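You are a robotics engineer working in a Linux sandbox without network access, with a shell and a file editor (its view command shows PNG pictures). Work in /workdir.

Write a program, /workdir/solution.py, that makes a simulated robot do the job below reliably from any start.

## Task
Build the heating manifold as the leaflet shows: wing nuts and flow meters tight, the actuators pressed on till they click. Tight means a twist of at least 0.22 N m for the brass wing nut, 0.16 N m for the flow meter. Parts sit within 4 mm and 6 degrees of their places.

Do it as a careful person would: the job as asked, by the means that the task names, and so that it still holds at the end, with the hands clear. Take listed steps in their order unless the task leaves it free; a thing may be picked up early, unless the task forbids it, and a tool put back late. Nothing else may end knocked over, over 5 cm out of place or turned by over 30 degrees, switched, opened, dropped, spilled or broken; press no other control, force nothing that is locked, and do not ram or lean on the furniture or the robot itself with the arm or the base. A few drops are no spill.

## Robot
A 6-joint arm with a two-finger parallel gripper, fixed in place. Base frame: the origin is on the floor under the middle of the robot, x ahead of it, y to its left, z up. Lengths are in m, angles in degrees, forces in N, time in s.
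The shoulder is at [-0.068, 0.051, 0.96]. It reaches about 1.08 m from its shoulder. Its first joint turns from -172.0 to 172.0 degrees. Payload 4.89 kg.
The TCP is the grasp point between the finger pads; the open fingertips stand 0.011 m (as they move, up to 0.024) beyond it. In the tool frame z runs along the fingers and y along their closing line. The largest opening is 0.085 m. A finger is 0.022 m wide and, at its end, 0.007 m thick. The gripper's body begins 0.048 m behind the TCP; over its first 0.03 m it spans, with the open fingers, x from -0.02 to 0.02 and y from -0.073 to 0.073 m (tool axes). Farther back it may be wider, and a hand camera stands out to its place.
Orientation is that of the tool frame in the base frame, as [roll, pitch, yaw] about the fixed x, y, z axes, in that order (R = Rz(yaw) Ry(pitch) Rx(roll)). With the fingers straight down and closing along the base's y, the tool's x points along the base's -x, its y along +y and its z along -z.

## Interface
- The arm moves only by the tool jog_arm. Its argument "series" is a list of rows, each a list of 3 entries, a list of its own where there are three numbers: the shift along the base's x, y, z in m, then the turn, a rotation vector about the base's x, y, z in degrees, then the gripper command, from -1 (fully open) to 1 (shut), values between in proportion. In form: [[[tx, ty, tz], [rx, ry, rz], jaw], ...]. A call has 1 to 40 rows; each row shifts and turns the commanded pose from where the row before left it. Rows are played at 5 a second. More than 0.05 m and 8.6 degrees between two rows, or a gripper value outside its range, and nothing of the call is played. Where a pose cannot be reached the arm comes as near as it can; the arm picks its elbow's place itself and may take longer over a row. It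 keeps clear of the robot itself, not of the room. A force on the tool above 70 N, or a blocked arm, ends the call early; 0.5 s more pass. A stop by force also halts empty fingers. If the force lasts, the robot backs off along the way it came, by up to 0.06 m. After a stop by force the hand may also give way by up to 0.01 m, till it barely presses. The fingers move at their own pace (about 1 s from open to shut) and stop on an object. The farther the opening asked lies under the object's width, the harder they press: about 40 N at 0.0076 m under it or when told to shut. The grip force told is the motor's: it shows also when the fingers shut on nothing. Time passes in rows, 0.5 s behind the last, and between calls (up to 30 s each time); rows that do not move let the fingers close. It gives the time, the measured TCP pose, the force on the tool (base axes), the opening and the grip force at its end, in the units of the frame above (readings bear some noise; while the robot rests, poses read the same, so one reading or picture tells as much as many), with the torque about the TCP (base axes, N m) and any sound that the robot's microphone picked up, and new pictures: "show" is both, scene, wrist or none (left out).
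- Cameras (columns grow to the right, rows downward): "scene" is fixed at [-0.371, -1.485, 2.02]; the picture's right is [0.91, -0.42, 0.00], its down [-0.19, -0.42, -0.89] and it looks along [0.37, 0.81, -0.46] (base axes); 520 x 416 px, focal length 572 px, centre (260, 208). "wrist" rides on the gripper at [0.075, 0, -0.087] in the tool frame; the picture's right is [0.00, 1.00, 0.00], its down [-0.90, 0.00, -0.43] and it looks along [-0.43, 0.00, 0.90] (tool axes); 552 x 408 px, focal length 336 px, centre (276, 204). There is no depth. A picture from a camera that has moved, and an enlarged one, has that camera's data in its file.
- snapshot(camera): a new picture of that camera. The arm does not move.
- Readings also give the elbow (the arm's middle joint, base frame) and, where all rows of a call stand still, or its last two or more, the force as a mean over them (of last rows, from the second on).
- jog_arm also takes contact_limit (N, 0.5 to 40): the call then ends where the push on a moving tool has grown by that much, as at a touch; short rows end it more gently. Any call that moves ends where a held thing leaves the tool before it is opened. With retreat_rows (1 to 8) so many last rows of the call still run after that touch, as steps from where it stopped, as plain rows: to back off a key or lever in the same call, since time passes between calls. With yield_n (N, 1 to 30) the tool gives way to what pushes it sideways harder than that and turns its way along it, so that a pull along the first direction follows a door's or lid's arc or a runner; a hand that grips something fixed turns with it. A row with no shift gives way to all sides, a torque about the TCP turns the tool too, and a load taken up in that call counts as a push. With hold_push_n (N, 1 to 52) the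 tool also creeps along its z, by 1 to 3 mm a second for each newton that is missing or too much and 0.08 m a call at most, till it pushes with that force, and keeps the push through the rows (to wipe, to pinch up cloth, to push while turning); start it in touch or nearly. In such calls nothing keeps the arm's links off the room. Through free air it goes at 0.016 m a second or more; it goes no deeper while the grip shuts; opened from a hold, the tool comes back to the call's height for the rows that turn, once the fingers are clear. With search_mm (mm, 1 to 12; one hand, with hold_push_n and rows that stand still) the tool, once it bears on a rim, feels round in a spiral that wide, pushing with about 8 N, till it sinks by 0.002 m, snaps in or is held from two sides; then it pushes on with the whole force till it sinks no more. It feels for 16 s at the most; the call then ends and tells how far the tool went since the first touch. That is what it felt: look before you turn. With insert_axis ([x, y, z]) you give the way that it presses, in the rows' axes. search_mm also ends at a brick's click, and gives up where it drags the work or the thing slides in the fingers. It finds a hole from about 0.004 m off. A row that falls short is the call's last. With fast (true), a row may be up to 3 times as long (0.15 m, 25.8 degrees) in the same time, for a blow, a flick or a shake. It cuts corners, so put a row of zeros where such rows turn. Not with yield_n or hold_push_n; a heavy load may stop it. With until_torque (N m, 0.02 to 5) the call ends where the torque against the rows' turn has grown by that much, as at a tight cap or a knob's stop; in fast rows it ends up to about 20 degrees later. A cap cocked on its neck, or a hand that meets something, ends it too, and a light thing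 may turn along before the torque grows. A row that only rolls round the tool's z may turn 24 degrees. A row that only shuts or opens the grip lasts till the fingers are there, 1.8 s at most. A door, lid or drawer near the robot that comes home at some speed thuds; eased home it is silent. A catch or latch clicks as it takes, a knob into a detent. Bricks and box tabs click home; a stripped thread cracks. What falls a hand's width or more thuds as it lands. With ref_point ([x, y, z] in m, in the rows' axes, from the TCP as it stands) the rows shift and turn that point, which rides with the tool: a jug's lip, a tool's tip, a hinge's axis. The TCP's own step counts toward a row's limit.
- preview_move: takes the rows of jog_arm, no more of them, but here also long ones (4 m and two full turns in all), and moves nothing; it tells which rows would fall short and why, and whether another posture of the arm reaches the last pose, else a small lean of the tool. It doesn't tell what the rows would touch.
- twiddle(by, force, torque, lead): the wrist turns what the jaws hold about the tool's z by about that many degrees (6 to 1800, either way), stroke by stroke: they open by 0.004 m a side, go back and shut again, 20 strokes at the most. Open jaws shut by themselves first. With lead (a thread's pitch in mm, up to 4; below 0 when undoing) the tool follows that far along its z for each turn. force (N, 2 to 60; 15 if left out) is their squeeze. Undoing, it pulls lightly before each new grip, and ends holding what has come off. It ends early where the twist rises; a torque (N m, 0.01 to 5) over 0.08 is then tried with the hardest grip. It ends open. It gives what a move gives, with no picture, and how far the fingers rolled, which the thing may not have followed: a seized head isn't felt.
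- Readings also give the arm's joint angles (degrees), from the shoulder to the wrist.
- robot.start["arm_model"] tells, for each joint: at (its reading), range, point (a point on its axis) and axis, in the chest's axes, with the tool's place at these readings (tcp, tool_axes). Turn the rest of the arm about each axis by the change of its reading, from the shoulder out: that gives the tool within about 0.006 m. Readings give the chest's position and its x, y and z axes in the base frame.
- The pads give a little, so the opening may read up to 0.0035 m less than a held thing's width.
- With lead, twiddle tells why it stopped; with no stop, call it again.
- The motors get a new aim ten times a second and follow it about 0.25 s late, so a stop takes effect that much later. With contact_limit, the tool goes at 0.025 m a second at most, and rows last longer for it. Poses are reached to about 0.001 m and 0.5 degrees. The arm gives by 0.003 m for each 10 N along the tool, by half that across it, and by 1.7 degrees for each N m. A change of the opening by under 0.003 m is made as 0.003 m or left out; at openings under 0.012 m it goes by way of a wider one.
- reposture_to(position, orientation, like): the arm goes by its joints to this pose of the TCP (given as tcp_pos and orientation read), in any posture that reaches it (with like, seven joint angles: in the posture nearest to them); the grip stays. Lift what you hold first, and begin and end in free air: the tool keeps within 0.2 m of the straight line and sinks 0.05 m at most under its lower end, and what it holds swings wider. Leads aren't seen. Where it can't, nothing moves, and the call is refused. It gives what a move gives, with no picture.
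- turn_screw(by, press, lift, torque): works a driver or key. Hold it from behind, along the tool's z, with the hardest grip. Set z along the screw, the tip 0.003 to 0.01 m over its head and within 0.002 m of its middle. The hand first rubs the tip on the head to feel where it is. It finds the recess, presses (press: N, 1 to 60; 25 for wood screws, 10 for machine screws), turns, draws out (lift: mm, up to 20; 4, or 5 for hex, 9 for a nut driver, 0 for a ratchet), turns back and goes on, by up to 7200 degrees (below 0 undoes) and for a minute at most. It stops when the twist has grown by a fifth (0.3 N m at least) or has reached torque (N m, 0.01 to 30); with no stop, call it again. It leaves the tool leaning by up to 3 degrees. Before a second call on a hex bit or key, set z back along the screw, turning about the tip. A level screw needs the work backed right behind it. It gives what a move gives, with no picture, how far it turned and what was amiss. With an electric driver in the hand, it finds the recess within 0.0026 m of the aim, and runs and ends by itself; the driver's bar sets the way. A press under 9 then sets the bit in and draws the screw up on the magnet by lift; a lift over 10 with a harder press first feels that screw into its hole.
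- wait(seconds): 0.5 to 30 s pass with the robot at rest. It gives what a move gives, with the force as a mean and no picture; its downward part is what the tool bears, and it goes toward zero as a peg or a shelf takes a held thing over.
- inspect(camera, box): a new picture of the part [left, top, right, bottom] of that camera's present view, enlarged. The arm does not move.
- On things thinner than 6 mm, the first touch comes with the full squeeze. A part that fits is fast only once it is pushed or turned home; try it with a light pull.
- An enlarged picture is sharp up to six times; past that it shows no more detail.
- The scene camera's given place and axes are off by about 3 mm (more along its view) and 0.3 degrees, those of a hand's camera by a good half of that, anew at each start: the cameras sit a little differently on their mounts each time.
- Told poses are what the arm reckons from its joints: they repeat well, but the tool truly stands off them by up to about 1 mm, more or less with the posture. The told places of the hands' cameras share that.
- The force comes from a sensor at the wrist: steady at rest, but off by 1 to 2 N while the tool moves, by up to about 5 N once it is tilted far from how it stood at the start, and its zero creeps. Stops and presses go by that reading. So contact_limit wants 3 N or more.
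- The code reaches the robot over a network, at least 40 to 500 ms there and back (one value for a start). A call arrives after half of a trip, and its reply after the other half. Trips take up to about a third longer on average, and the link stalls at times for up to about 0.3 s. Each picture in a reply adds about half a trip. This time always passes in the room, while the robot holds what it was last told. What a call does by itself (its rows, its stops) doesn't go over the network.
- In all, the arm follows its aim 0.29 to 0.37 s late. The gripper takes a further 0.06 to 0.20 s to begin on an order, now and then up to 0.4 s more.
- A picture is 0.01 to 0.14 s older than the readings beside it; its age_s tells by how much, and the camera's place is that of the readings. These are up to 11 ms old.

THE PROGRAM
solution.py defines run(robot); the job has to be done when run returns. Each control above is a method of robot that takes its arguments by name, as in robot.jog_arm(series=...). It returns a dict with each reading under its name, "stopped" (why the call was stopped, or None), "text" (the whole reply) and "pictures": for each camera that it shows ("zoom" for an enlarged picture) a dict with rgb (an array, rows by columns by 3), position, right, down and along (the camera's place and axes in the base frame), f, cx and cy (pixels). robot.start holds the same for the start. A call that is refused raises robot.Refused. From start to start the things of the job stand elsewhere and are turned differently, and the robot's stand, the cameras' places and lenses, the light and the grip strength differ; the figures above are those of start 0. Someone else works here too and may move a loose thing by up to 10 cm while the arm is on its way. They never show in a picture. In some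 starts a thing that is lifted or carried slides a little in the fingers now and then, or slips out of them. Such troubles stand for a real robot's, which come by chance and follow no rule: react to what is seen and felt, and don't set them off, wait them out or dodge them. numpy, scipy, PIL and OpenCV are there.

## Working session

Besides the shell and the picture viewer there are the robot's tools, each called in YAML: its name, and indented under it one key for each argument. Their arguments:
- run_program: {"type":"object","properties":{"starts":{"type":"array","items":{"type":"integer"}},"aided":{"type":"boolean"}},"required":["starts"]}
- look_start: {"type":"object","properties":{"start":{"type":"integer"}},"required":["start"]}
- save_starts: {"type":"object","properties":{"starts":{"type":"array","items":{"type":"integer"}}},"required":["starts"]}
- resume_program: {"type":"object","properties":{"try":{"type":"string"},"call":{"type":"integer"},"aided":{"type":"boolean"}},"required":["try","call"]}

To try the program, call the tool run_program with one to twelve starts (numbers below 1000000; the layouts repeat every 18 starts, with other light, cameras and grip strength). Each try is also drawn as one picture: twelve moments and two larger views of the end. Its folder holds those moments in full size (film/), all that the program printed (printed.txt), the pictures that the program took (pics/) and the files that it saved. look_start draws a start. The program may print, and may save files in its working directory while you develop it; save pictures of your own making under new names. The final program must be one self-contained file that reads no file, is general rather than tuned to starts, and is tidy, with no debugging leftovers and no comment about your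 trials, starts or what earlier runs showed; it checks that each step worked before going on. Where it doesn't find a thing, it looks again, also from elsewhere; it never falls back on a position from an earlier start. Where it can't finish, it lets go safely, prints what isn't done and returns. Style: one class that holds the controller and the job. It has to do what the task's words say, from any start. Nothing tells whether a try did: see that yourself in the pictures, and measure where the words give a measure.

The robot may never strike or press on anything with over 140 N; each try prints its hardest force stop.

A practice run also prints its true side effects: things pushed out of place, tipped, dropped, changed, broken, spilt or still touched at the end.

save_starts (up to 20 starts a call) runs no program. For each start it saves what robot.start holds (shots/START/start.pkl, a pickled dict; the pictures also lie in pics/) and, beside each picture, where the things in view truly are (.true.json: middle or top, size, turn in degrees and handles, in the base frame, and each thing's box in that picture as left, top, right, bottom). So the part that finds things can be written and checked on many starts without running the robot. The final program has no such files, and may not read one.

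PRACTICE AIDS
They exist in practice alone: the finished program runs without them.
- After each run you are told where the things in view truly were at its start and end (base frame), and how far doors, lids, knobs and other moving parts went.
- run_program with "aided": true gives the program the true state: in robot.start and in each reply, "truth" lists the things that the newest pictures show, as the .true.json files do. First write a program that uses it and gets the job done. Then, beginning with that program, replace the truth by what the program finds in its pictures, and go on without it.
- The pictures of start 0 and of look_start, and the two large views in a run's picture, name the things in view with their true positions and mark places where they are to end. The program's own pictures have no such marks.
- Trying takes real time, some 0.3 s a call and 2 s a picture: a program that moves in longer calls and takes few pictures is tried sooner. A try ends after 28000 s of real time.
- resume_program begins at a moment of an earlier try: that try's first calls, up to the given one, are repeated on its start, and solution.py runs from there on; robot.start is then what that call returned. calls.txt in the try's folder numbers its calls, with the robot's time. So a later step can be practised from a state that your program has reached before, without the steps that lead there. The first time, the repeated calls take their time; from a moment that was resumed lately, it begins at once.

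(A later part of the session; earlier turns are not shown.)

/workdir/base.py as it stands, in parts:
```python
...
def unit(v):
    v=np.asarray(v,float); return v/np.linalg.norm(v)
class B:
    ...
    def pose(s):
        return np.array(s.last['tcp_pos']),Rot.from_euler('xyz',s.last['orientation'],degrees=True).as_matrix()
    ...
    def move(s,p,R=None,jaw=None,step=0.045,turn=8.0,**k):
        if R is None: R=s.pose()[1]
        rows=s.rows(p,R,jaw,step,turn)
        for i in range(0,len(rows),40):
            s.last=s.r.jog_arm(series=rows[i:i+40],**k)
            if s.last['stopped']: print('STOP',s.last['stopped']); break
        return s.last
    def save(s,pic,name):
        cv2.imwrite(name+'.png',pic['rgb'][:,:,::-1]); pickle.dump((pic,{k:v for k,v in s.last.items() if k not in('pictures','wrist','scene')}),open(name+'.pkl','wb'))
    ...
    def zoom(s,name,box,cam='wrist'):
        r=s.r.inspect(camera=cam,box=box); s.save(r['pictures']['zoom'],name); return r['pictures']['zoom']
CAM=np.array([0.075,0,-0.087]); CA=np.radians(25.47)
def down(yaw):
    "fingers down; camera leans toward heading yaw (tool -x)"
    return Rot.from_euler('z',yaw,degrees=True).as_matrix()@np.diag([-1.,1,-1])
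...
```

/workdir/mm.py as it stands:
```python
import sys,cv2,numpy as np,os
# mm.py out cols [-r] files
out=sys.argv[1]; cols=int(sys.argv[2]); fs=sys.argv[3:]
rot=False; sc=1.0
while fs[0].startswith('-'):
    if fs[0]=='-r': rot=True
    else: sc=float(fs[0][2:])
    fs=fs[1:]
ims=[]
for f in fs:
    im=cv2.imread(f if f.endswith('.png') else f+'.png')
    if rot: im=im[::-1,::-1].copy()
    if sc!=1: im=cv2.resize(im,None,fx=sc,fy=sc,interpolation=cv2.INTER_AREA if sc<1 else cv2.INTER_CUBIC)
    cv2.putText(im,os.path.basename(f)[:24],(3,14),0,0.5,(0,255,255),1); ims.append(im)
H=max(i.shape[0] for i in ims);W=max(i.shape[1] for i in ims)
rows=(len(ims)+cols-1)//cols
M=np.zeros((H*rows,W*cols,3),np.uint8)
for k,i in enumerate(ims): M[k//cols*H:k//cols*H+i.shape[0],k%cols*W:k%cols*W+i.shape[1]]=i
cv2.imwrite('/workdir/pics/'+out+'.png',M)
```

View /workdir/pics/a.png

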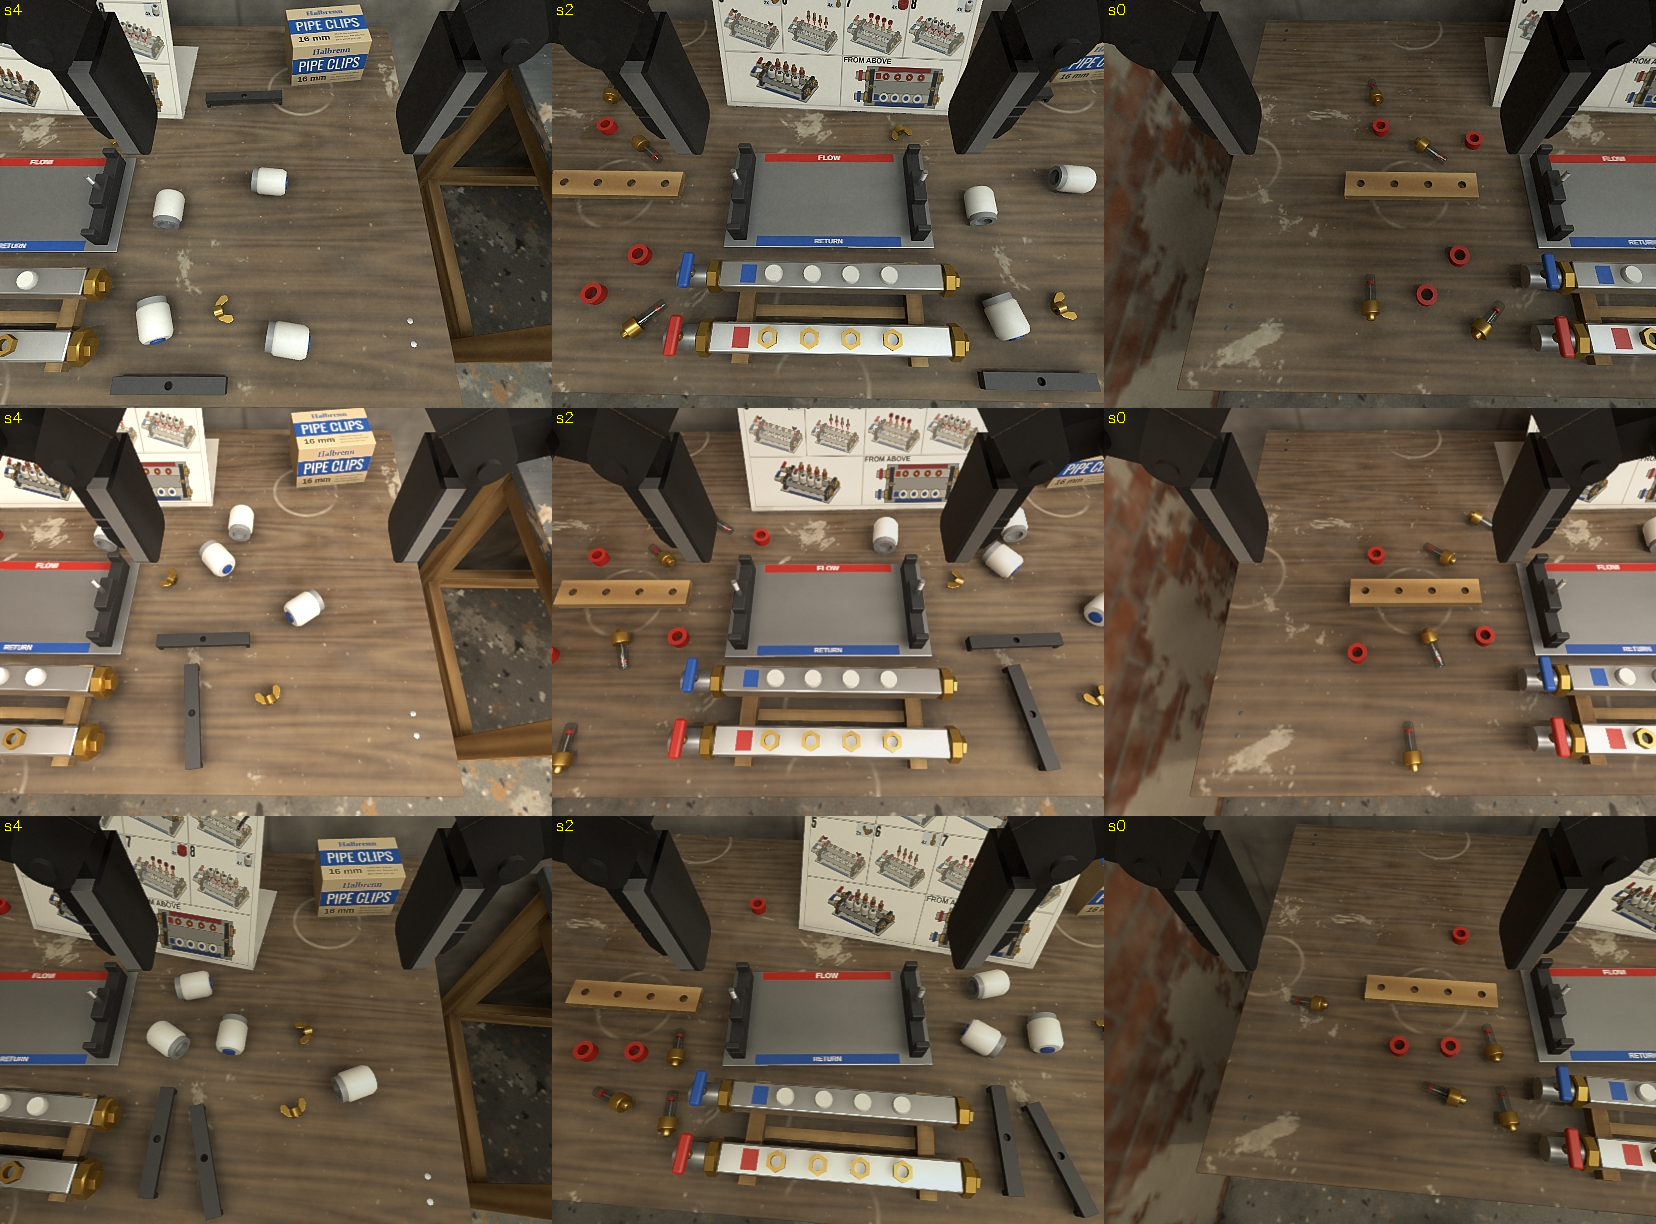

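```bash
cd /workdir; cat >> base.py <<'E'
def ik(p,R):
    z=R[:,2]; W=np.asarray(p)-0.242*z-[0.06,0,0.96]
    r=np.hypot(W[0],W[1])
    if r<0.2: return None
    q1=np.arctan2(W[1],W[0])-np.arcsin(0.134/r)
    e=np.array([np.cos(q1),np.sin(q1),0]); n=np.array([-e[1],e[0],0])
    u=unit(np.cross(z,n)); V=W-0.1*u
    a,h=V@e,V[2]; d=np.hypot(a,h)
    c=(d*d-.425**2-.392**2)/(2*.425*.392)
    if abs(c)>1: return None
    q3=np.arccos(c); q2=np.arctan2(a,h)-np.arctan2(.392*np.sin(q3),.425+.392*np.cos(q3))
    q4=q2+q3+np.arctan2(u[2],u@e); q5=np.arccos(n@z)
    q6=np.arctan2(np.cross(-u,R[:,0])@z,-u@R[:,0])
    return np.degrees([q1,q2,q3,q4,q5,q6])
def goto(b,p,R,jaw=None):
    "turns the way round that the last joint allows"
    p0,R0=b.pose(); q0,q1=ik(p0,R0),ik(p,R)
    k=int(abs(q1[5]-q0[5])//120)+1
    if k>1:
        rad=lambda p,q6: down(ik(p,down(0))[0]-q6)
        for i in range(1,k):
            pm=p0+(np.asarray(p)-p0)*i/k; pm[2]=max(p0[2],p[2])
            b.move(pm,rad(pm,q0[5]+(q1[5]-q0[5])*i/k))
    return b.move(p,R,jaw)
def project(c,P):
    d=np.asarray(P)-c['position']; z=d@c['along']
    return np.stack([c['cx']+c['f']*(d@c['right'])/z,c['cy']+c['f']*(d@c['down'])/z],-1)
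def wristcam(b):
    p,R=b.pose()
    return dict(position=p+R@CAM,right=R[:,1],down=R@[-np.cos(CA),0,-np.sin(CA)],along=R@[-np.sin(CA),0,np.cos(CA)],f=336.3,cx=276,cy=204)
def zoomat(b,name,P,size):
    c=wristcam(b); u,v=project(c,P); w=np.clip(size*c['f']/((np.asarray(P)-c['position'])@c['along']),92,552); h=w*408/552
    u=np.clip(u,w/2,552-w/2); v=np.clip(v,h/2,408-h/2)
    return b.zoom(name,[int(u-w/2),int(v-h/2),int(u+w/2),int(v+h/2)])
E
cat > body.py <<'E'
def run(robot):
    b=B(robot)
    fr=[t for t in robot.start['truth'] if t['name']=='manifold frame'][0]
    c=np.array(fr['centre']); yaw=fr['yaw']
    if yaw>90: yaw-=180
    h=yaw+90
    u=np.array([np.cos(np.radians(yaw)),np.sin(np.radians(yaw)),0]); v=np.array([-u[1],u[0],0])
    p,R=b.pose(); b.move([p[0],p[1],1.15])
    T=[]
    for k,s in enumerate([-0.4,-0.2,0,0.2,0.4]):
        q=c+u*s-v*0.17; q[2]=1.15
        b.move(q,down(h),step=0.049)
        r=robot.snapshot(camera='wrist'); b.save(r['pictures']['wrist'],f's{k}')
        T+=r['truth']
    # frame from four sides
    for k,dy in enumerate([-90,0,90,165]):
        R=down(h+dy); q=c-v*0.03+R[:,0]*0.03; q[2]=0.96
        if ik(q,R) is None or abs(ik(q,R)[5])>172: continue
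        goto(b,q,R)
        r=robot.snapshot(camera='wrist'); b.save(r['pictures']['wrist'],f'c{k}'); T+=r['truth']
    D={}
    for t in T: D[(t['name'],tuple(t['centre']))]=t
    n=0
    for nm,size in [('brass wing nut',.07),('bar clamp',.2),('valve actuator',.11),('flow meter',.11),('lock ring',.07),('meter holder',.26)]:
        for t in [t for t in D.values() if t['name']==nm][:2]:
            P=np.array(t['centre']); hd=np.degrees(np.arctan2(P[1],P[0]-.06))
            R=down(hd); q=P+R[:,0]*0.02; q[2]=0.88
            if ik(q,R) is None: continue
            p,_=b.pose(); b.move([p[0],p[1],0.93]); goto(b,[q[0],q[1],0.93],R); b.move(q,R)
            zoomat(b,f'p{n}_'+nm.split()[-1],P,size); n+=1
    pickle.dump(list(D.values()),open('truth.pkl','wb'))
E
cat base.py body.py > solution.py; python3 - <<'E'
import sys; sys.path.insert(0,'/workdir')
from base import *
import glob
for f in sorted(glob.glob('/workdir/runs/004_start1/*.pkl'))[::4]:
    pic,l=pickle.load(open(f,'rb'))
    R=Rot.from_euler('xyz',l['orientation'],degrees=True).as_matrix(); p=np.array(l['tcp_pos'])
    print(f[-10:],np.round(ik(p,R),1),l['joint angles'],np.round(R.T@(pic['position']-p),4),np.round(R.T@pic['along'],4),pic['f'],pic['cx'],pic['cy'],pic['rgb'].shape)
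for st in range(9):
  print(st,[ (np.round(pickle.load(open(f'/workdir/runs/005_start{st}/s{k}.pkl','rb'))[0]['rgb'][380:400,20:50].mean((0,1)),0).tolist()) for k in (0,2,4)])
E
```

```text
t1/act.pkl [ 19.3  39.7  74.6 116.3  93.8  65.4] [19.3, 39.6, 0.0, 74.7, 116.4, 93.8, 65.3] [ 0.0756  0.0003 -0.0871] [-4.310e-01  7.000e-04  9.024e-01] 336.3 276.0 204.0 (408, 552, 3)
rt1/b0.pkl [ 29.    4.2 112.9 117.3  89.9 -16.1] [29.0, 4.2, 0.0, 112.9, 117.3, 89.9, -16.1] [ 0.0744  0.0005 -0.0869] [-4.308e-01  9.000e-04  9.024e-01] 336.3 276.0 204.0 (408, 552, 3)
/clamp.pkl [ -4.9  12.7 119.1 134.7  86.6 -50. ] [-4.9, 12.7, 0.0, 119.1, 134.6, 86.6, -49.9] [ 0.0745  0.0008 -0.0868] [-4.300e-01  3.000e-04  9.029e-01] 336.3 276.0 204.0 (408, 552, 3)
rt1/f2.pkl [ 35.8  38.2  76.5 118.2 108.9  79.2] [35.8, 38.2, 0.0, 76.5, 118.2, 108.9, 79.2] [ 0.076   0.     -0.0872] [-4.310e-01  2.000e-04  9.023e-01] 336.3 276.0 204.0 (408, 552, 3)
/meter.pkl [ 14.4  42.2  63.3 101.   89.5 175.1] [14.4, 42.2, 0.0, 63.2, 100.9, 89.5, 175.2] [ 0.0754 -0.0006 -0.087 ] [-4.308e-01 -4.000e-04  9.024e-01] 336.3 276.0 204.0 (408, 552, 3)
t1/nut.pkl [  2.2  24.8 102.6 132.4  90.2   2.1] [2.1, 24.8, 0.0, 102.5, 132.3, 90.1, 2.1] [ 0.0755  0.0006 -0.0868] [-4.297e-01  7.000e-04  9.030e-01] 336.3 276.0 204.0 (408, 552, 3)
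1/ring.pkl [ 57.5  27.8  98.  130.2  91.   12.6] [57.5, 27.7, 0.0, 98.0, 130.3, 91.0, 12.6] [ 0.0747  0.0008 -0.0869] [-4.317e-01  2.000e-04  9.020e-01] 336.3 276.0 204.0 (408, 552, 3)
rt1/z0.pkl [ 30.2  14.9  90.8 139.2  82.  -12.4] [30.2, 14.8, 0.0, 90.8, 139.2, 82.0, -12.4] [ 0.0752  0.0007 -0.0865] [-0.4306  0.      0.9025] 2078.7 -329.8 98.9 (408, 552, 3)
rt1/z4.pkl [ 30.2  14.9  90.8 139.2  82.  -12.4] [30.2, 14.8, 0.0, 90.8, 139.2, 82.0, -12.4] [ 0.0755  0.0007 -0.0864] [-4.322e-01  2.000e-04  9.018e-01] 2078.7 -329.8 482.2 (408, 552, 3)
rt1/z8.pkl [ 30.2  14.9  90.8 139.2  82.  -12.4] [30.2, 14.8, 0.0, 90.8, 139.2, 82.0, -12.4] [ 0.0756  0.0008 -0.0864] [-4.323e-01  4.000e-04  9.017e-01] 1546.8 -18.4 705.4 (408, 552, 3)
0 [[22.0, 18.0, 13.0], [22.0, 18.0, 14.0], [36.0, 31.0, 27.0]]
1 [[20.0, 19.0, 17.0], [29.0, 29.0, 26.0], [34.0, 33.0, 31.0]]
2 [[39.0, 34.0, 29.0], [41.0, 36.0, 31.0], [48.0, 44.0, 38.0]]
3 [[26.0, 22.0, 19.0], [28.0, 25.0, 21.0], [45.0, 41.0, 37.0]]
4 [[28.0, 24.0, 20.0], [34.0, 31.0, 27.0], [35.0, 32.0, 29.0]]
5 [[28.0, 25.0, 21.0], [33.0, 31.0, 27.0], [32.0, 30.0, 25.0]]
6 [[27.0, 22.0, 18.0], [34.0, 30.0, 26.0], [40.0, 35.0, 30.0]]
7 [[29.0, 24.0, 19.0], [35.0, 30.0, 25.0], [41.0, 36.0, 30.0]]
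8 [[29.0, 26.0, 22.0], [33.0, 31.0, 27.0], [35.0, 33.0, 29.0]]
```

run_program:
  starts: [9,10,11,12,13,14,15,16,17]
  aided: true

```text
start 9: the program ran to its end; ended at 73 s after 53 calls; force stops 0; side effects: none; picture: runs/006_start9/film.png
truly, at the start (base frame, m): manifold frame middle [0.521, 0.588, 0.785], turned -49.0 degrees; flow bar middle [0.353, 0.433, 0.78], turned -45.0 degrees; return bar middle [0.408, 0.489, 0.78], turned -45.0 degrees; bar clamp middle [0.702, 0.295, 0.75], turned 1.0 degrees; bar clamp middle [0.534, 0.261, 0.75], turned -74.0 degrees; lock ring middle [0.197, 0.608, 0.747], turned 59.0 degrees; lock ring middle [0.129, 0.618, 0.747], turned 40.0 degrees; lock ring middle [0.093, 0.706, 0.747], turned -154.0 degrees; lock ring middle [0.394, 0.831, 0.747], turned -46.0 degrees; brass wing nut middle [0.759, 0.203, 0.748], turned 0.0 degrees; brass wing nut middle [0.877, 0.532, 0.748], turned -157.0 degrees; valve actuator middle [0.698, 0.093, 0.761], turned -129.0 degrees; flow meter middle [0.295, 0.679, 0.752], turned -163.0 degrees; valve actuator middle [0.764, 0.576, 0.761], turned 111.0 degrees; flow meter middle [0.19, 0.714, 0.752], turned 22.0 degrees; valve actuator middle [0.616, 0.357, 0.761], turned 133.0 degrees
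truly, at the end (base frame, m): manifold frame middle [0.521, 0.588, 0.785], turned -49.0 degrees; flow bar middle [0.353, 0.433, 0.78], turned -45.0 degrees; return bar middle [0.408, 0.489, 0.78], turned -45.0 degrees; bar clamp middle [0.702, 0.295, 0.75], turned 1.0 degrees; bar clamp middle [0.534, 0.261, 0.75], turned -74.0 degrees; lock ring middle [0.197, 0.608, 0.747], turned 59.0 degrees; lock ring middle [0.129, 0.618, 0.747], turned 40.0 degrees; lock ring middle [0.093, 0.706, 0.747], turned -154.0 degrees; lock ring middle [0.394, 0.831, 0.747], turned -46.0 degrees; brass wing nut middle [0.759, 0.203, 0.748], turned 0.0 degrees; brass wing nut middle [0.877, 0.532, 0.748], turned -157.0 degrees; valve actuator middle [0.698, 0.093, 0.761], turned -129.0 degrees; flow meter middle [0.295, 0.679, 0.752], turned -163.0 degrees; valve actuator middle [0.764, 0.576, 0.761], turned 111.0 degrees; flow meter middle [0.19, 0.714, 0.752], turned 22.0 degrees; valve actuator middle [0.616, 0.357, 0.761], turned 133.0 degrees

start 10: the program ran to its end; ended at 83 s after 54 calls; force stops 0; side effects: none; picture: runs/006_start10/film.png
truly, at the start (base frame, m): manifold frame middle [0.505, 0.506, 0.785], turned -45.0 degrees; flow bar middle [0.353, 0.363, 0.78], turned -45.0 degrees; return bar middle [0.408, 0.418, 0.78], turned -45.0 degrees; bar clamp middle [0.682, 0.295, 0.75], turned 153.0 degrees; bar clamp middle [0.624, 0.065, 0.75], turned 57.0 degrees; brass wing nut middle [0.515, 0.185, 0.748], turned 155.0 degrees; brass wing nut middle [0.602, 0.191, 0.748], turned -107.0 degrees; valve actuator middle [0.891, 0.233, 0.761], turned 121.0 degrees; valve actuator middle [0.769, 0.221, 0.761], turned -52.0 degrees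; valve actuator middle [0.748, 0.417, 0.761], turned 61.0 degrees; flow meter middle [0.405, 0.721, 0.752], turned -47.0 degrees; valve actuator middle [0.883, 0.38, 0.761], turned 44.0 degrees; timber rest middle [0.392, 0.378, 0.75], turned -45.0 degrees
truly, at the end (base frame, m): manifold frame middle [0.505, 0.506, 0.785], turned -45.0 degrees; flow bar middle [0.353, 0.363, 0.78], turned -45.0 degrees; return bar middle [0.408, 0.418, 0.78], turned -45.0 degrees; bar clamp middle [0.682, 0.295, 0.75], turned 153.0 degrees; bar clamp middle [0.624, 0.065, 0.75], turned 57.0 degrees; lock ring middle [0.109, 0.783, 0.747], turned -32.0 degrees; lock ring middle [0.548, 0.812, 0.747], turned -101.0 degrees; lock ring middle [0.278, 0.636, 0.747], turned -167.0 degrees; valve actuator middle [0.891, 0.233, 0.761], turned 121.0 degrees; valve actuator middle [0.769, 0.221, 0.761], turned -52.0 degrees; flow meter middle [0.388, 0.901, 0.752], turned -61.0 degrees; valve actuator middle [0.748, 0.417, 0.761], turned 61.0 degrees; flow meter middle [0.405, 0.721, 0.752], turned -47.0 degrees; valve actuator middle [0.883, 0.38, 0.761], turned 44.0 degrees; meter holder middle [0.283, 0.764, 0.747], turned -45.0 degrees; timber rest middle [0.392, 0.378, 0.75], turned -45.0 degrees

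start 11: the program ran to its end; ended at 69 s after 61 calls; force stops 0; side effects: none; picture: runs/006_start11/film.png
truly, at the start (base frame, m): manifold frame middle [0.473, 0.575, 0.785], turned -47.0 degrees; flow bar middle [0.28, 0.466, 0.78], turned -45.0 degrees; return bar middle [0.335, 0.521, 0.78], turned -45.0 degrees; bar clamp middle [0.507, 0.294, 0.75], turned -40.0 degrees; bar clamp middle [0.536, 0.203, 0.75], turned 127.0 degrees; lock ring middle [0.138, 0.637, 0.747], turned -126.0 degrees; lock ring middle [0.335, 0.853, 0.747], turned -167.0 degrees; lock ring middle [0.051, 0.79, 0.747], turned -84.0 degrees; lock ring middle [0.249, 0.905, 0.747], turned 23.0 degrees; brass wing nut middle [0.669, 0.195, 0.748], turned -74.0 degrees; brass wing nut middle [0.627, 0.092, 0.748], turned -117.0 degrees; flow meter middle [0.312, 0.712, 0.752], turned -78.0 degrees; valve actuator middle [0.805, 0.442, 0.761], turned 19.0 degrees; flow meter middle [0.036, 0.696, 0.751], turned -71.0 degrees; valve actuator middle [0.723, 0.473, 0.761], turned 63.0 degrees; flow meter middle [0.059, 0.873, 0.752], turned -159.0 degrees
truly, at the end (base frame, m): manifold frame middle [0.473, 0.575, 0.785], turned -47.0 degrees; flow bar middle [0.28, 0.466, 0.78], turned -45.0 degrees; return bar middle [0.335, 0.521, 0.78], turned -45.0 degrees; bar clamp middle [0.507, 0.294, 0.75], turned -40.0 degrees; bar clamp middle [0.536, 0.203, 0.75], turned 127.0 degrees; lock ring middle [0.138, 0.637, 0.747], turned -126.0 degrees; lock ring middle [0.335, 0.853, 0.747], turned -167.0 degrees; lock ring middle [0.249, 0.905, 0.747], turned 23.0 degrees; brass wing nut middle [0.669, 0.195, 0.748], turned -74.0 degrees; brass wing nut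 middle [0.627, 0.092, 0.748], turned -117.0 degrees; flow meter middle [0.312, 0.712, 0.752], turned -78.0 degrees; valve actuator middle [0.805, 0.442, 0.761], turned 19.0 degrees; flow meter middle [0.036, 0.696, 0.751], turned -71.0 degrees; valve actuator middle [0.723, 0.473, 0.761], turned 63.0 degrees; flow meter middle [0.059, 0.873, 0.752], turned -159.0 degrees; valve actuator middle [0.625, 0.402, 0.761], turned 81.0 degrees

start 12: the program ran to its end; ended at 70 s after 54 calls; force stops 0; side effects: none; picture: runs/006_start12/film.png
truly, at the start (base frame, m): manifold frame middle [0.632, 0.431, 0.785], turned -44.0 degrees; flow bar middle [0.473, 0.254, 0.78], turned -36.0 degrees; return bar middle [0.519, 0.317, 0.78], turned -36.0 degrees; bar clamp middle [0.653, 0.118, 0.75], turned 134.0 degrees; bar clamp middle [0.718, 0.092, 0.75], turned -47.0 degrees; lock ring middle [0.215, 0.624, 0.747], turned 39.0 degrees; lock ring middle [0.239, 0.702, 0.747], turned -58.0 degrees; lock ring middle [0.502, 0.729, 0.747], turned 156.0 degrees; brass wing nut middle [0.702, -0.001, 0.748], turned -121.0 degrees; brass wing nut middle [0.777, 0.237, 0.748], turned 58.0 degrees; flow meter middle [0.278, 0.597, 0.752], turned 128.0 degrees; valve actuator middle [0.894, 0.104, 0.761], turned 98.0 degrees; flow meter middle [0.317, 0.472, 0.752], turned -47.0 degrees; valve actuator middle [1.035, 0.199, 0.761], turned -103.0 degrees; flow meter middle [0.241, 0.539, 0.752], turned 34.0 degrees; valve actuator middle [0.837, 0.297, 0.761], turned 129.0 degrees
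truly, at the end (base frame, m): manifold frame middle [0.632, 0.431, 0.785], turned -44.0 degrees; flow bar middle [0.473, 0.254, 0.78], turned -36.0 degrees; return bar middle [0.519, 0.317, 0.78], turned -36.0 degrees; bar clamp middle [0.653, 0.118, 0.75], turned 134.0 degrees; bar clamp middle [0.718, 0.092, 0.75], turned -47.0 degrees; lock ring middle [0.406, 0.779, 0.747], turned -75.0 degrees; lock ring middle [0.215, 0.624, 0.747], turned 39.0 degrees; lock ring middle [0.239, 0.702, 0.747], turned -58.0 degrees; lock ring middle [0.502, 0.729, 0.747], turned 156.0 degrees; brass wing nut middle [0.702, -0.001, 0.748], turned -121.0 degrees; brass wing nut middle [0.777, 0.237, 0.748], turned 58.0 degrees; flow meter middle [0.278, 0.597, 0.752], turned 128.0 degrees; valve actuator middle [0.894, 0.104, 0.761], turned 98.0 degrees; flow meter middle [0.317, 0.472, 0.752], turned -47.0 degrees; valve actuator middle [1.035, 0.199, 0.761], turned -103.0 degrees; flow meter middle [0.241, 0.539, 0.752], turned 34.0 degrees

start 13: the program ran to its end; ended at 80 s after 61 calls; force stops 0; side effects: none; picture: runs/006_start13/film.png
truly, at the start (base frame, m): manifold frame middle [0.456, 0.564, 0.785], turned 137.0 degrees; flow bar middle [0.323, 0.373, 0.78], turned -42.0 degrees; return bar middle [0.375, 0.431, 0.78], turned -42.0 degrees; bar clamp middle [0.639, 0.294, 0.75], turned -139.0 degrees; bar clamp middle [0.608, 0.206, 0.75], turned 34.0 degrees; brass wing nut middle [0.705, 0.117, 0.748], turned 90.0 degrees; brass wing nut middle [0.85, 0.302, 0.748], turned 109.0 degrees; valve actuator middle [0.756, 0.368, 0.761], turned -147.0 degrees; valve actuator middle [0.752, 0.223, 0.761], turned -92.0 degrees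; valve actuator middle [0.815, 0.457, 0.761], turned -71.0 degrees; valve actuator middle [0.626, 0.404, 0.761], turned 19.0 degrees
truly, at the end (base frame, m): manifold frame middle [0.456, 0.564, 0.785], turned 137.0 degrees; flow bar middle [0.323, 0.373, 0.78], turned -42.0 degrees; return bar middle [0.375, 0.431, 0.78], turned -42.0 degrees; bar clamp middle [0.639, 0.294, 0.75], turned -139.0 degrees; bar clamp middle [0.608, 0.206, 0.75], turned 34.0 degrees; lock ring middle [0.349, 0.912, 0.747], turned -7.0 degrees; lock ring middle [0.161, 0.688, 0.747], turned -114.0 degrees; flow meter middle [0.418, 0.87, 0.752], turned -1.0 degrees; valve actuator middle [0.756, 0.368, 0.761], turned -147.0 degrees; flow meter middle [0.295, 0.836, 0.752], turned -56.0 degrees; valve actuator middle [0.752, 0.223, 0.761], turned -92.0 degrees; flow meter middle [0.352, 0.797, 0.752], turned 148.0 degrees; valve actuator middle [0.815, 0.457, 0.761], turned -71.0 degrees; valve actuator middle [0.626, 0.404, 0.761], turned 19.0 degrees; meter holder middle [0.247, 0.799, 0.747], turned -45.0 degrees; manifold leaflet middle [0.669, 0.707, 0.873], turned -51.0 degrees

start 14: the program ran to its end; ended at 79 s after 58 calls; force stops 0; side effects: none; picture: runs/006_start14/film.png
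truly, at the start (base frame, m): manifold frame middle [0.612, 0.476, 0.785], turned 135.0 degrees; flow bar middle [0.443, 0.343, 0.78], turned -48.0 degrees; return bar middle [0.5, 0.396, 0.78], turned -48.0 degrees; bar clamp middle [0.715, 0.204, 0.75], turned 48.0 degrees; bar clamp middle [0.693, 0.083, 0.75], turned -147.0 degrees; brass wing nut middle [0.798, 0.216, 0.748], turned -139.0 degrees; brass wing nut middle [0.908, 0.216, 0.748], turned -81.0 degrees; valve actuator middle [0.875, 0.386, 0.761], turned 132.0 degrees; valve actuator middle [0.811, 0.114, 0.761], turned 65.0 degrees; valve actuator middle [0.858, 0.275, 0.761], turned 67.0 degrees; valve actuator middle [0.955, 0.413, 0.761], turned -103.0 degrees
truly, at the end (base frame, m): manifold frame middle [0.612, 0.476, 0.785], turned 135.0 degrees; flow bar middle [0.443, 0.343, 0.78], turned -48.0 degrees; return bar middle [0.5, 0.396, 0.78], turned -48.0 degrees; bar clamp middle [0.715, 0.204, 0.75], turned 48.0 degrees; bar clamp middle [0.693, 0.083, 0.75], turned -147.0 degrees; lock ring middle [0.37, 0.659, 0.747], turned -77.0 degrees; lock ring middle [0.439, 0.62, 0.747], turned -177.0 degrees; lock ring middle [0.487, 0.843, 0.747], turned -107.0 degrees; flow meter middle [0.328, 0.986, 0.752], turned 112.0 degrees; valve actuator middle [0.875, 0.386, 0.761], turned 132.0 degrees; flow meter middle [0.525, 0.737, 0.752], turned 45.0 degrees; valve actuator middle [0.811, 0.114, 0.761], turned 65.0 degrees; flow meter middle [0.442, 0.903, 0.752], turned -47.0 degrees; valve actuator middle [0.858, 0.275, 0.761], turned 67.0 degrees; flow meter middle [0.236, 0.778, 0.752], turned 108.0 degrees; valve actuator middle [0.955, 0.413, 0.761], turned -103.0 degrees

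start 15: the program ran to its end; ended at 79 s after 57 calls; force stops 0; side effects: none; picture: runs/006_start15/film.png
truly, at the start (base frame, m): manifold frame middle [0.47, 0.612, 0.785], turned -45.0 degrees; flow bar middle [0.301, 0.457, 0.78], turned -44.0 degrees; return bar middle [0.356, 0.513, 0.78], turned -44.0 degrees; bar clamp middle [0.652, 0.612, 0.75], turned -139.0 degrees; bar clamp middle [0.522, 0.303, 0.75], turned -57.0 degrees; brass wing nut middle [0.807, 0.496, 0.748], turned 65.0 degrees; brass wing nut middle [0.905, 0.507, 0.748], turned 93.0 degrees; valve actuator middle [0.682, 0.468, 0.761], turned -6.0 degrees; valve actuator middle [0.662, 0.295, 0.761], turned -149.0 degrees; valve actuator middle [0.585, 0.26, 0.761], turned 42.0 degrees; valve actuator middle [0.733, 0.337, 0.761], turned 112.0 degrees
truly, at the end (base frame, m): manifold frame middle [0.47, 0.612, 0.785], turned -45.0 degrees; flow bar middle [0.301, 0.457, 0.78], turned -44.0 degrees; return bar middle [0.356, 0.513, 0.78], turned -44.0 degrees; bar clamp middle [0.652, 0.612, 0.75], turned -139.0 degrees; bar clamp middle [0.522, 0.303, 0.75], turned -57.0 degrees; lock ring middle [0.116, 0.823, 0.747], turned 124.0 degrees; lock ring middle [0.151, 0.756, 0.747], turned -56.0 degrees; valve actuator middle [0.682, 0.468, 0.761], turned -6.0 degrees; flow meter middle [0.324, 0.893, 0.752], turned -153.0 degrees; valve actuator middle [0.662, 0.295, 0.761], turned -149.0 degrees; flow meter middle [0.43, 0.828, 0.752], turned -77.0 degrees; valve actuator middle [0.585, 0.26, 0.761], turned 42.0 degrees; flow meter middle [0.116, 0.949, 0.752], turned -12.0 degrees; valve actuator middle [0.733, 0.337, 0.761], turned 112.0 degrees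; meter holder middle [0.247, 0.87, 0.747], turned -45.0 degrees

start 16: the program crashed; ended at 72 s after 54 calls; force stops 0; side effects: none; picture: runs/006_start16/film.png
truly, at the start (base frame, m): manifold frame middle [0.447, 0.571, 0.785], turned -44.0 degrees; flow bar middle [0.313, 0.388, 0.78], turned -45.0 degrees; return bar middle [0.368, 0.443, 0.78], turned -45.0 degrees; bar clamp middle [0.686, 0.387, 0.75], turned 136.0 degrees; bar clamp middle [0.746, 0.24, 0.75], turned 71.0 degrees; lock ring middle [0.039, 0.919, 0.747], turned 65.0 degrees; lock ring middle [0.335, 0.893, 0.747], turned -124.0 degrees; lock ring middle [0.367, 0.971, 0.747], turned -175.0 degrees; lock ring middle [0.072, 0.826, 0.747], turned 167.0 degrees; brass wing nut middle [0.596, 0.379, 0.748], turned -169.0 degrees; brass wing nut middle [0.483, 0.207, 0.748], turned 152.0 degrees; flow meter middle [0.383, 0.825, 0.752], turned 112.0 degrees; valve actuator middle [0.614, 0.278, 0.761], turned 20.0 degrees; flow meter middle [0.28, 0.832, 0.752], turned 116.0 degrees; valve actuator middle [0.576, 0.177, 0.761], turned -5.0 degrees; flow meter middle [0.153, 0.682, 0.752], turned -179.0 degrees
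truly, at the end (base frame, m): manifold frame middle [0.447, 0.571, 0.785], turned -44.0 degrees; flow bar middle [0.313, 0.388, 0.78], turned -45.0 degrees; return bar middle [0.368, 0.443, 0.78], turned -45.0 degrees; bar clamp middle [0.686, 0.387, 0.75], turned 136.0 degrees; bar clamp middle [0.746, 0.24, 0.75], turned 71.0 degrees; lock ring middle [0.039, 0.919, 0.747], turned 65.0 degrees; lock ring middle [0.335, 0.893, 0.747], turned -124.0 degrees; lock ring middle [0.367, 0.971, 0.747], turned -175.0 degrees; lock ring middle [0.072, 0.826, 0.747], turned 167.0 degrees; brass wing nut middle [0.596, 0.379, 0.748], turned -169.0 degrees; flow meter middle [0.383, 0.825, 0.752], turned 112.0 degrees; valve actuator middle [0.614, 0.278, 0.761], turned 20.0 degrees; flow meter middle [0.28, 0.832, 0.752], turned 116.0 degrees; valve actuator middle [0.576, 0.177, 0.761], turned -5.0 degrees; valve actuator middle [0.768, 0.497, 0.761], turned 102.0 degrees; valve actuator middle [0.666, 0.458, 0.761], turned -109.0 degrees
Traceback (most recent call last):
  File "solution.py", line 101, in run
    p,_=b.pose(); b.move([p[0],p[1],0.93]); goto(b,[q[0],q[1],0.93],R); b.move(q,R)
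                                            ~~~~^^^^^^^^^^^^^^^^^^^^^^
  File "solution.py", line 56, in goto
    k=int(abs(q1[5]-q0[5])//120)+1
              ~~^^^
TypeError: 'NoneType' object is not subscriptable

start 17: the program ran to its end; ended at 95 s after 57 calls; force stops 0; side effects: none; picture: runs/006_start17/film.png
truly, at the start (base frame, m): manifold frame middle [0.435, 0.576, 0.785], turned -45.0 degrees; flow bar middle [0.282, 0.433, 0.78], turned -45.0 degrees; return bar middle [0.337, 0.489, 0.78], turned -45.0 degrees; bar clamp middle [0.445, 0.209, 0.75], turned 36.0 degrees; bar clamp middle [0.595, 0.259, 0.75], turned -45.0 degrees; lock ring middle [0.35, 0.788, 0.747], turned -116.0 degrees; lock ring middle [0.057, 0.911, 0.747], turned -59.0 degrees; lock ring middle [-0.006, 0.681, 0.747], turned 116.0 degrees; brass wing nut middle [0.711, 0.365, 0.748], turned 151.0 degrees; brass wing nut middle [0.495, 0.309, 0.748], turned 142.0 degrees; flow meter middle [0.369, 0.917, 0.752], turned 98.0 degrees; valve actuator middle [0.645, 0.412, 0.761], turned 113.0 degrees; flow meter middle [0.431, 0.76, 0.752], turned 151.0 degrees; valve actuator middle [0.662, 0.536, 0.761], turned -28.0 degrees; valve actuator middle [0.633, 0.184, 0.761], turned -12.0 degrees; flow meter middle [0.103, 0.802, 0.752], turned -113.0 degrees
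truly, at the end (base frame, m): manifold frame middle [0.435, 0.576, 0.785], turned -45.0 degrees; flow bar middle [0.282, 0.433, 0.78], turned -45.0 degrees; return bar middle [0.337, 0.489, 0.78], turned -45.0 degrees; bar clamp middle [0.445, 0.209, 0.75], turned 36.0 degrees; bar clamp middle [0.595, 0.259, 0.75], turned -45.0 degrees; lock ring middle [0.35, 0.788, 0.747], turned -116.0 degrees; lock ring middle [0.057, 0.911, 0.747], turned -59.0 degrees; lock ring middle [-0.006, 0.681, 0.747], turned 116.0 degrees; brass wing nut middle [0.711, 0.365, 0.748], turned 151.0 degrees; brass wing nut middle [0.495, 0.309, 0.748], turned 142.0 degrees; flow meter middle [0.369, 0.917, 0.752], turned 98.0 degrees; valve actuator middle [0.645, 0.412, 0.761], turned 113.0 degrees; flow meter middle [0.431, 0.76, 0.752], turned 151.0 degrees; valve actuator middle [0.662, 0.536, 0.761], turned -28.0 degrees; valve actuator middle [0.633, 0.184, 0.761], turned -12.0 degrees; flow meter middle [0.103, 0.802, 0.752], turned -113.0 degrees
```

```bash
cd /workdir
python3 - <<'E'
import pickle,glob,numpy as np
from collections import Counter
for st in range(18):
    T=pickle.load(open(glob.glob(f'/workdir/runs/00[56]_start{st}')[0]+'/truth.pkl','rb')) if st!=16 else []
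    far=[(t['name'].split()[-1],round(float(np.hypot(t['centre'][0]-.06,t['centre'][1])),3),int((t['yaw']-90-np.degrees(np.arctan2(t['centre'][1],t['centre'][0]-.06))+180)%360-180)) for t in T if np.hypot(t['centre'][0]-.06,t['centre'][1])>0.9 and 'leaf' not in t['name']]
    print(st,len(T),far)
    if st in (13,1): print([t for t in T if t['name'] in('manifold leaflet','meter holder')], Counter(t['name'] for t in T))
E
cd runs; python3 ../mm.py a 4 -r -s0.75 $(ls 006_start10/p*.png | head -12) 006_start10/c?.png
```

```text
0 19 [('ring', 0.907, -62), ('ring', 0.937, -32), ('meter', 1.041, -95), ('actuator', 0.942, -81)]
1 17 [('clamp', 1.011, -66), ('ring', 0.947, 91)]
[] Counter({'lock ring': 4, 'flow meter': 3, 'valve actuator': 3, 'bar clamp': 2, 'brass wing nut': 2, 'manifold frame': 1, 'flow bar': 1, 'return bar': 1})
2 16 [('clamp', 1.001, -103), ('ring', 0.927, 105), ('meter', 0.958, 178), ('meter', 0.913, -142)]
3 16 [('ring', 0.987, -144), ('ring', 0.904, -22), ('meter', 0.96, 127), ('actuator', 0.905, -80)]
4 16 [('ring', 0.977, 20), ('actuator', 0.934, -80)]
5 16 []
6 19 [('ring', 0.989, 77)]
7 20 []
8 18 [('actuator', 0.939, -44)]
9 17 [('nut', 0.975, 79), ('meter', 1.009, 161), ('actuator', 0.91, -18)]
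10 22 [('ring', 0.947, 110), ('meter', 0.959, 139), ('actuator', 0.906, -70)]
11 16 [('ring', 0.925, -145)]
12 17 [('actuator', 0.995, 155)]
13 22 [('ring', 0.957, -169), ('meter', 0.941, -158)]
[{'name': 'manifold leaflet', 'centre': [0.669, 0.707, 0.873], 'size': [0.42, 0.193, 0.265], 'yaw': -51.0, 'tilt': 0, 'foot_top_z': [0.74, 1.005]}, {'name': 'meter holder', 'centre': [0.247, 0.799, 0.747], 'size': [0.215, 0.045, 0.015], 'yaw': -45.0, 'tilt': 0, 'foot_top_z': [0.74, 0.755]}] Counter({'lock ring': 4, 'flow meter': 4, 'valve actuator': 4, 'bar clamp': 2, 'brass wing nut': 2, 'manifold frame': 1, 'flow bar': 1, 'return bar': 1, 'timber rest': 1, 'manifold leaflet': 1, 'meter holder': 1})
14 22 [('ring', 0.945, 99), ('meter', 1.022, -52), ('actuator', 0.902, 16), ('meter', 0.98, 155), ('actuator', 0.986, 142)]
15 22 [('ring', 0.991, -108), ('meter', 0.931, 43), ('meter', 0.907, 127), ('meter', 0.951, 171), ('nut', 0.985, -27)]
16 0 []
17 18 [('ring', 0.911, 120), ('meter', 0.968, -63)]
```

View /workdir/pics/a.png

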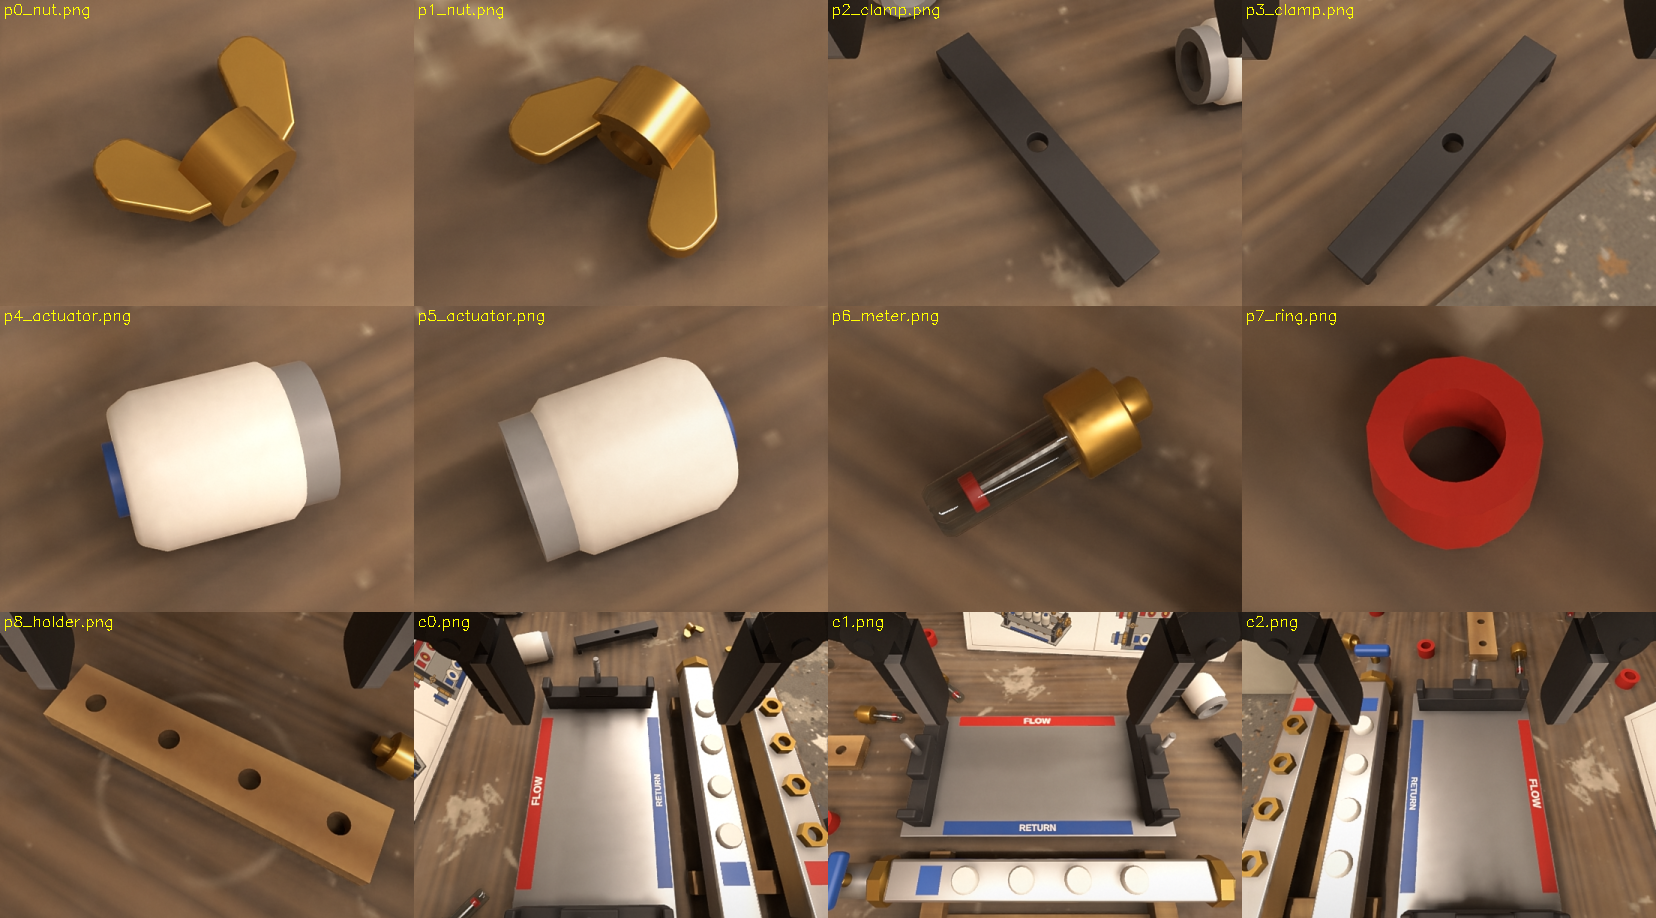

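```bash
cd /workdir; cat > meas.py <<'E'
from base import *
def load(f): return pickle.load(open(f if f.endswith('.pkl') else f+'.pkl','rb'))[0]
def Rz(a): return Rot.from_euler('z',a,degrees=True).as_matrix()
def ortho(pic,R,t,o,ex,ey,xr,yr,W=550,grid=10):
    s=W/(xr[1]-xr[0]); H=int((yr[1]-yr[0])*s)
    X,Y=np.meshgrid(xr[0]+(np.arange(W)+.5)/s,yr[1]-(np.arange(H)+.5)/s)
    P=(np.array(o)+X[...,None]*np.array(ex)+Y[...,None]*np.array(ey))/1000@R.T+t
    uv=project(pic,P).astype(np.float32)-.5
    im=cv2.remap(pic['rgb'][:,:,::-1].copy(),uv[...,0],uv[...,1],cv2.INTER_LINEAR)
    im=(255*(im/255.)**0.7).astype(np.uint8); ov=im.copy()
    for x in np.arange(np.ceil(xr[0]/grid)*grid,xr[1],grid):
        u=int((x-xr[0])*s); cv2.line(ov,(u,0),(u,H),(255,255,0),1)
    for y in np.arange(np.ceil(yr[0]/grid)*grid,yr[1],grid):
        v=int((yr[1]-y)*s); cv2.line(ov,(0,v),(W,v),(255,255,0),1)
    im=cv2.addWeighted(im,.75,ov,.25,0)
    for x in np.arange(np.ceil(xr[0]/grid/2)*grid*2,xr[1],grid*2): cv2.putText(im,'%d'%x,(int((x-xr[0])*s)-8,H-3),0,.35,(0,255,0),1)
    for y in np.arange(np.ceil(yr[0]/grid/2)*grid*2,yr[1],grid*2): cv2.putText(im,'%d'%y,(0,int((yr[1]-y)*s)+3),0,.35,(0,255,0),1)
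    return im
def stack(ims,cols,name):
    rows=[ims[i:i+cols] for i in range(0,len(ims),cols)]
    out=[]
    for r in rows:
        H=max(i.shape[0] for i in r); out.append(np.hstack([np.pad(i,((0,H-i.shape[0]),(0,0),(0,0))) for i in r]))
    W=max(i.shape[1] for i in out)
    cv2.imwrite(f'/workdir/pics/{name}.png',np.vstack([np.pad(i,((0,0),(0,W-i.shape[1]),(0,0))) for i in out]))
E
python3 - <<'E'
import sys; sys.path.insert(0,'/workdir')
from meas import *
d='/workdir/runs/004_start1/'
X,Y,Z=np.eye(3)
R=Rz(-44); t=np.array([.589,.505,.74])
ims=[ortho(load(d+'f2z'),R,t,[125,0,0],Y,Z,(-90,90),(-5,85),780),ortho(load(d+'f1'),R,t,[0,0,3],X,Y,(-180,180),(-95,95),780)]
R=Rz(-45); t=np.array([.427,.361,.74])
ims+=[ortho(load(d+'b1'),R,t,[0,0,55],X,Y,(-200,200),(-40,110),780),ortho(load(d+'b2'),R,t,[0,-17,0],X,Z,(-200,20),(-10,85),780)]
ims+=[ortho(load(d+'b3'),R,t,[0,-17,0],X,Z,(0,220),(-10,85),780),ortho(load(d+'b0'),R,t,[0,0,20],X,Y,(-200,200),(-50,120),780)]
stack(ims,2,'a')
E
```

```text
(no output)
```

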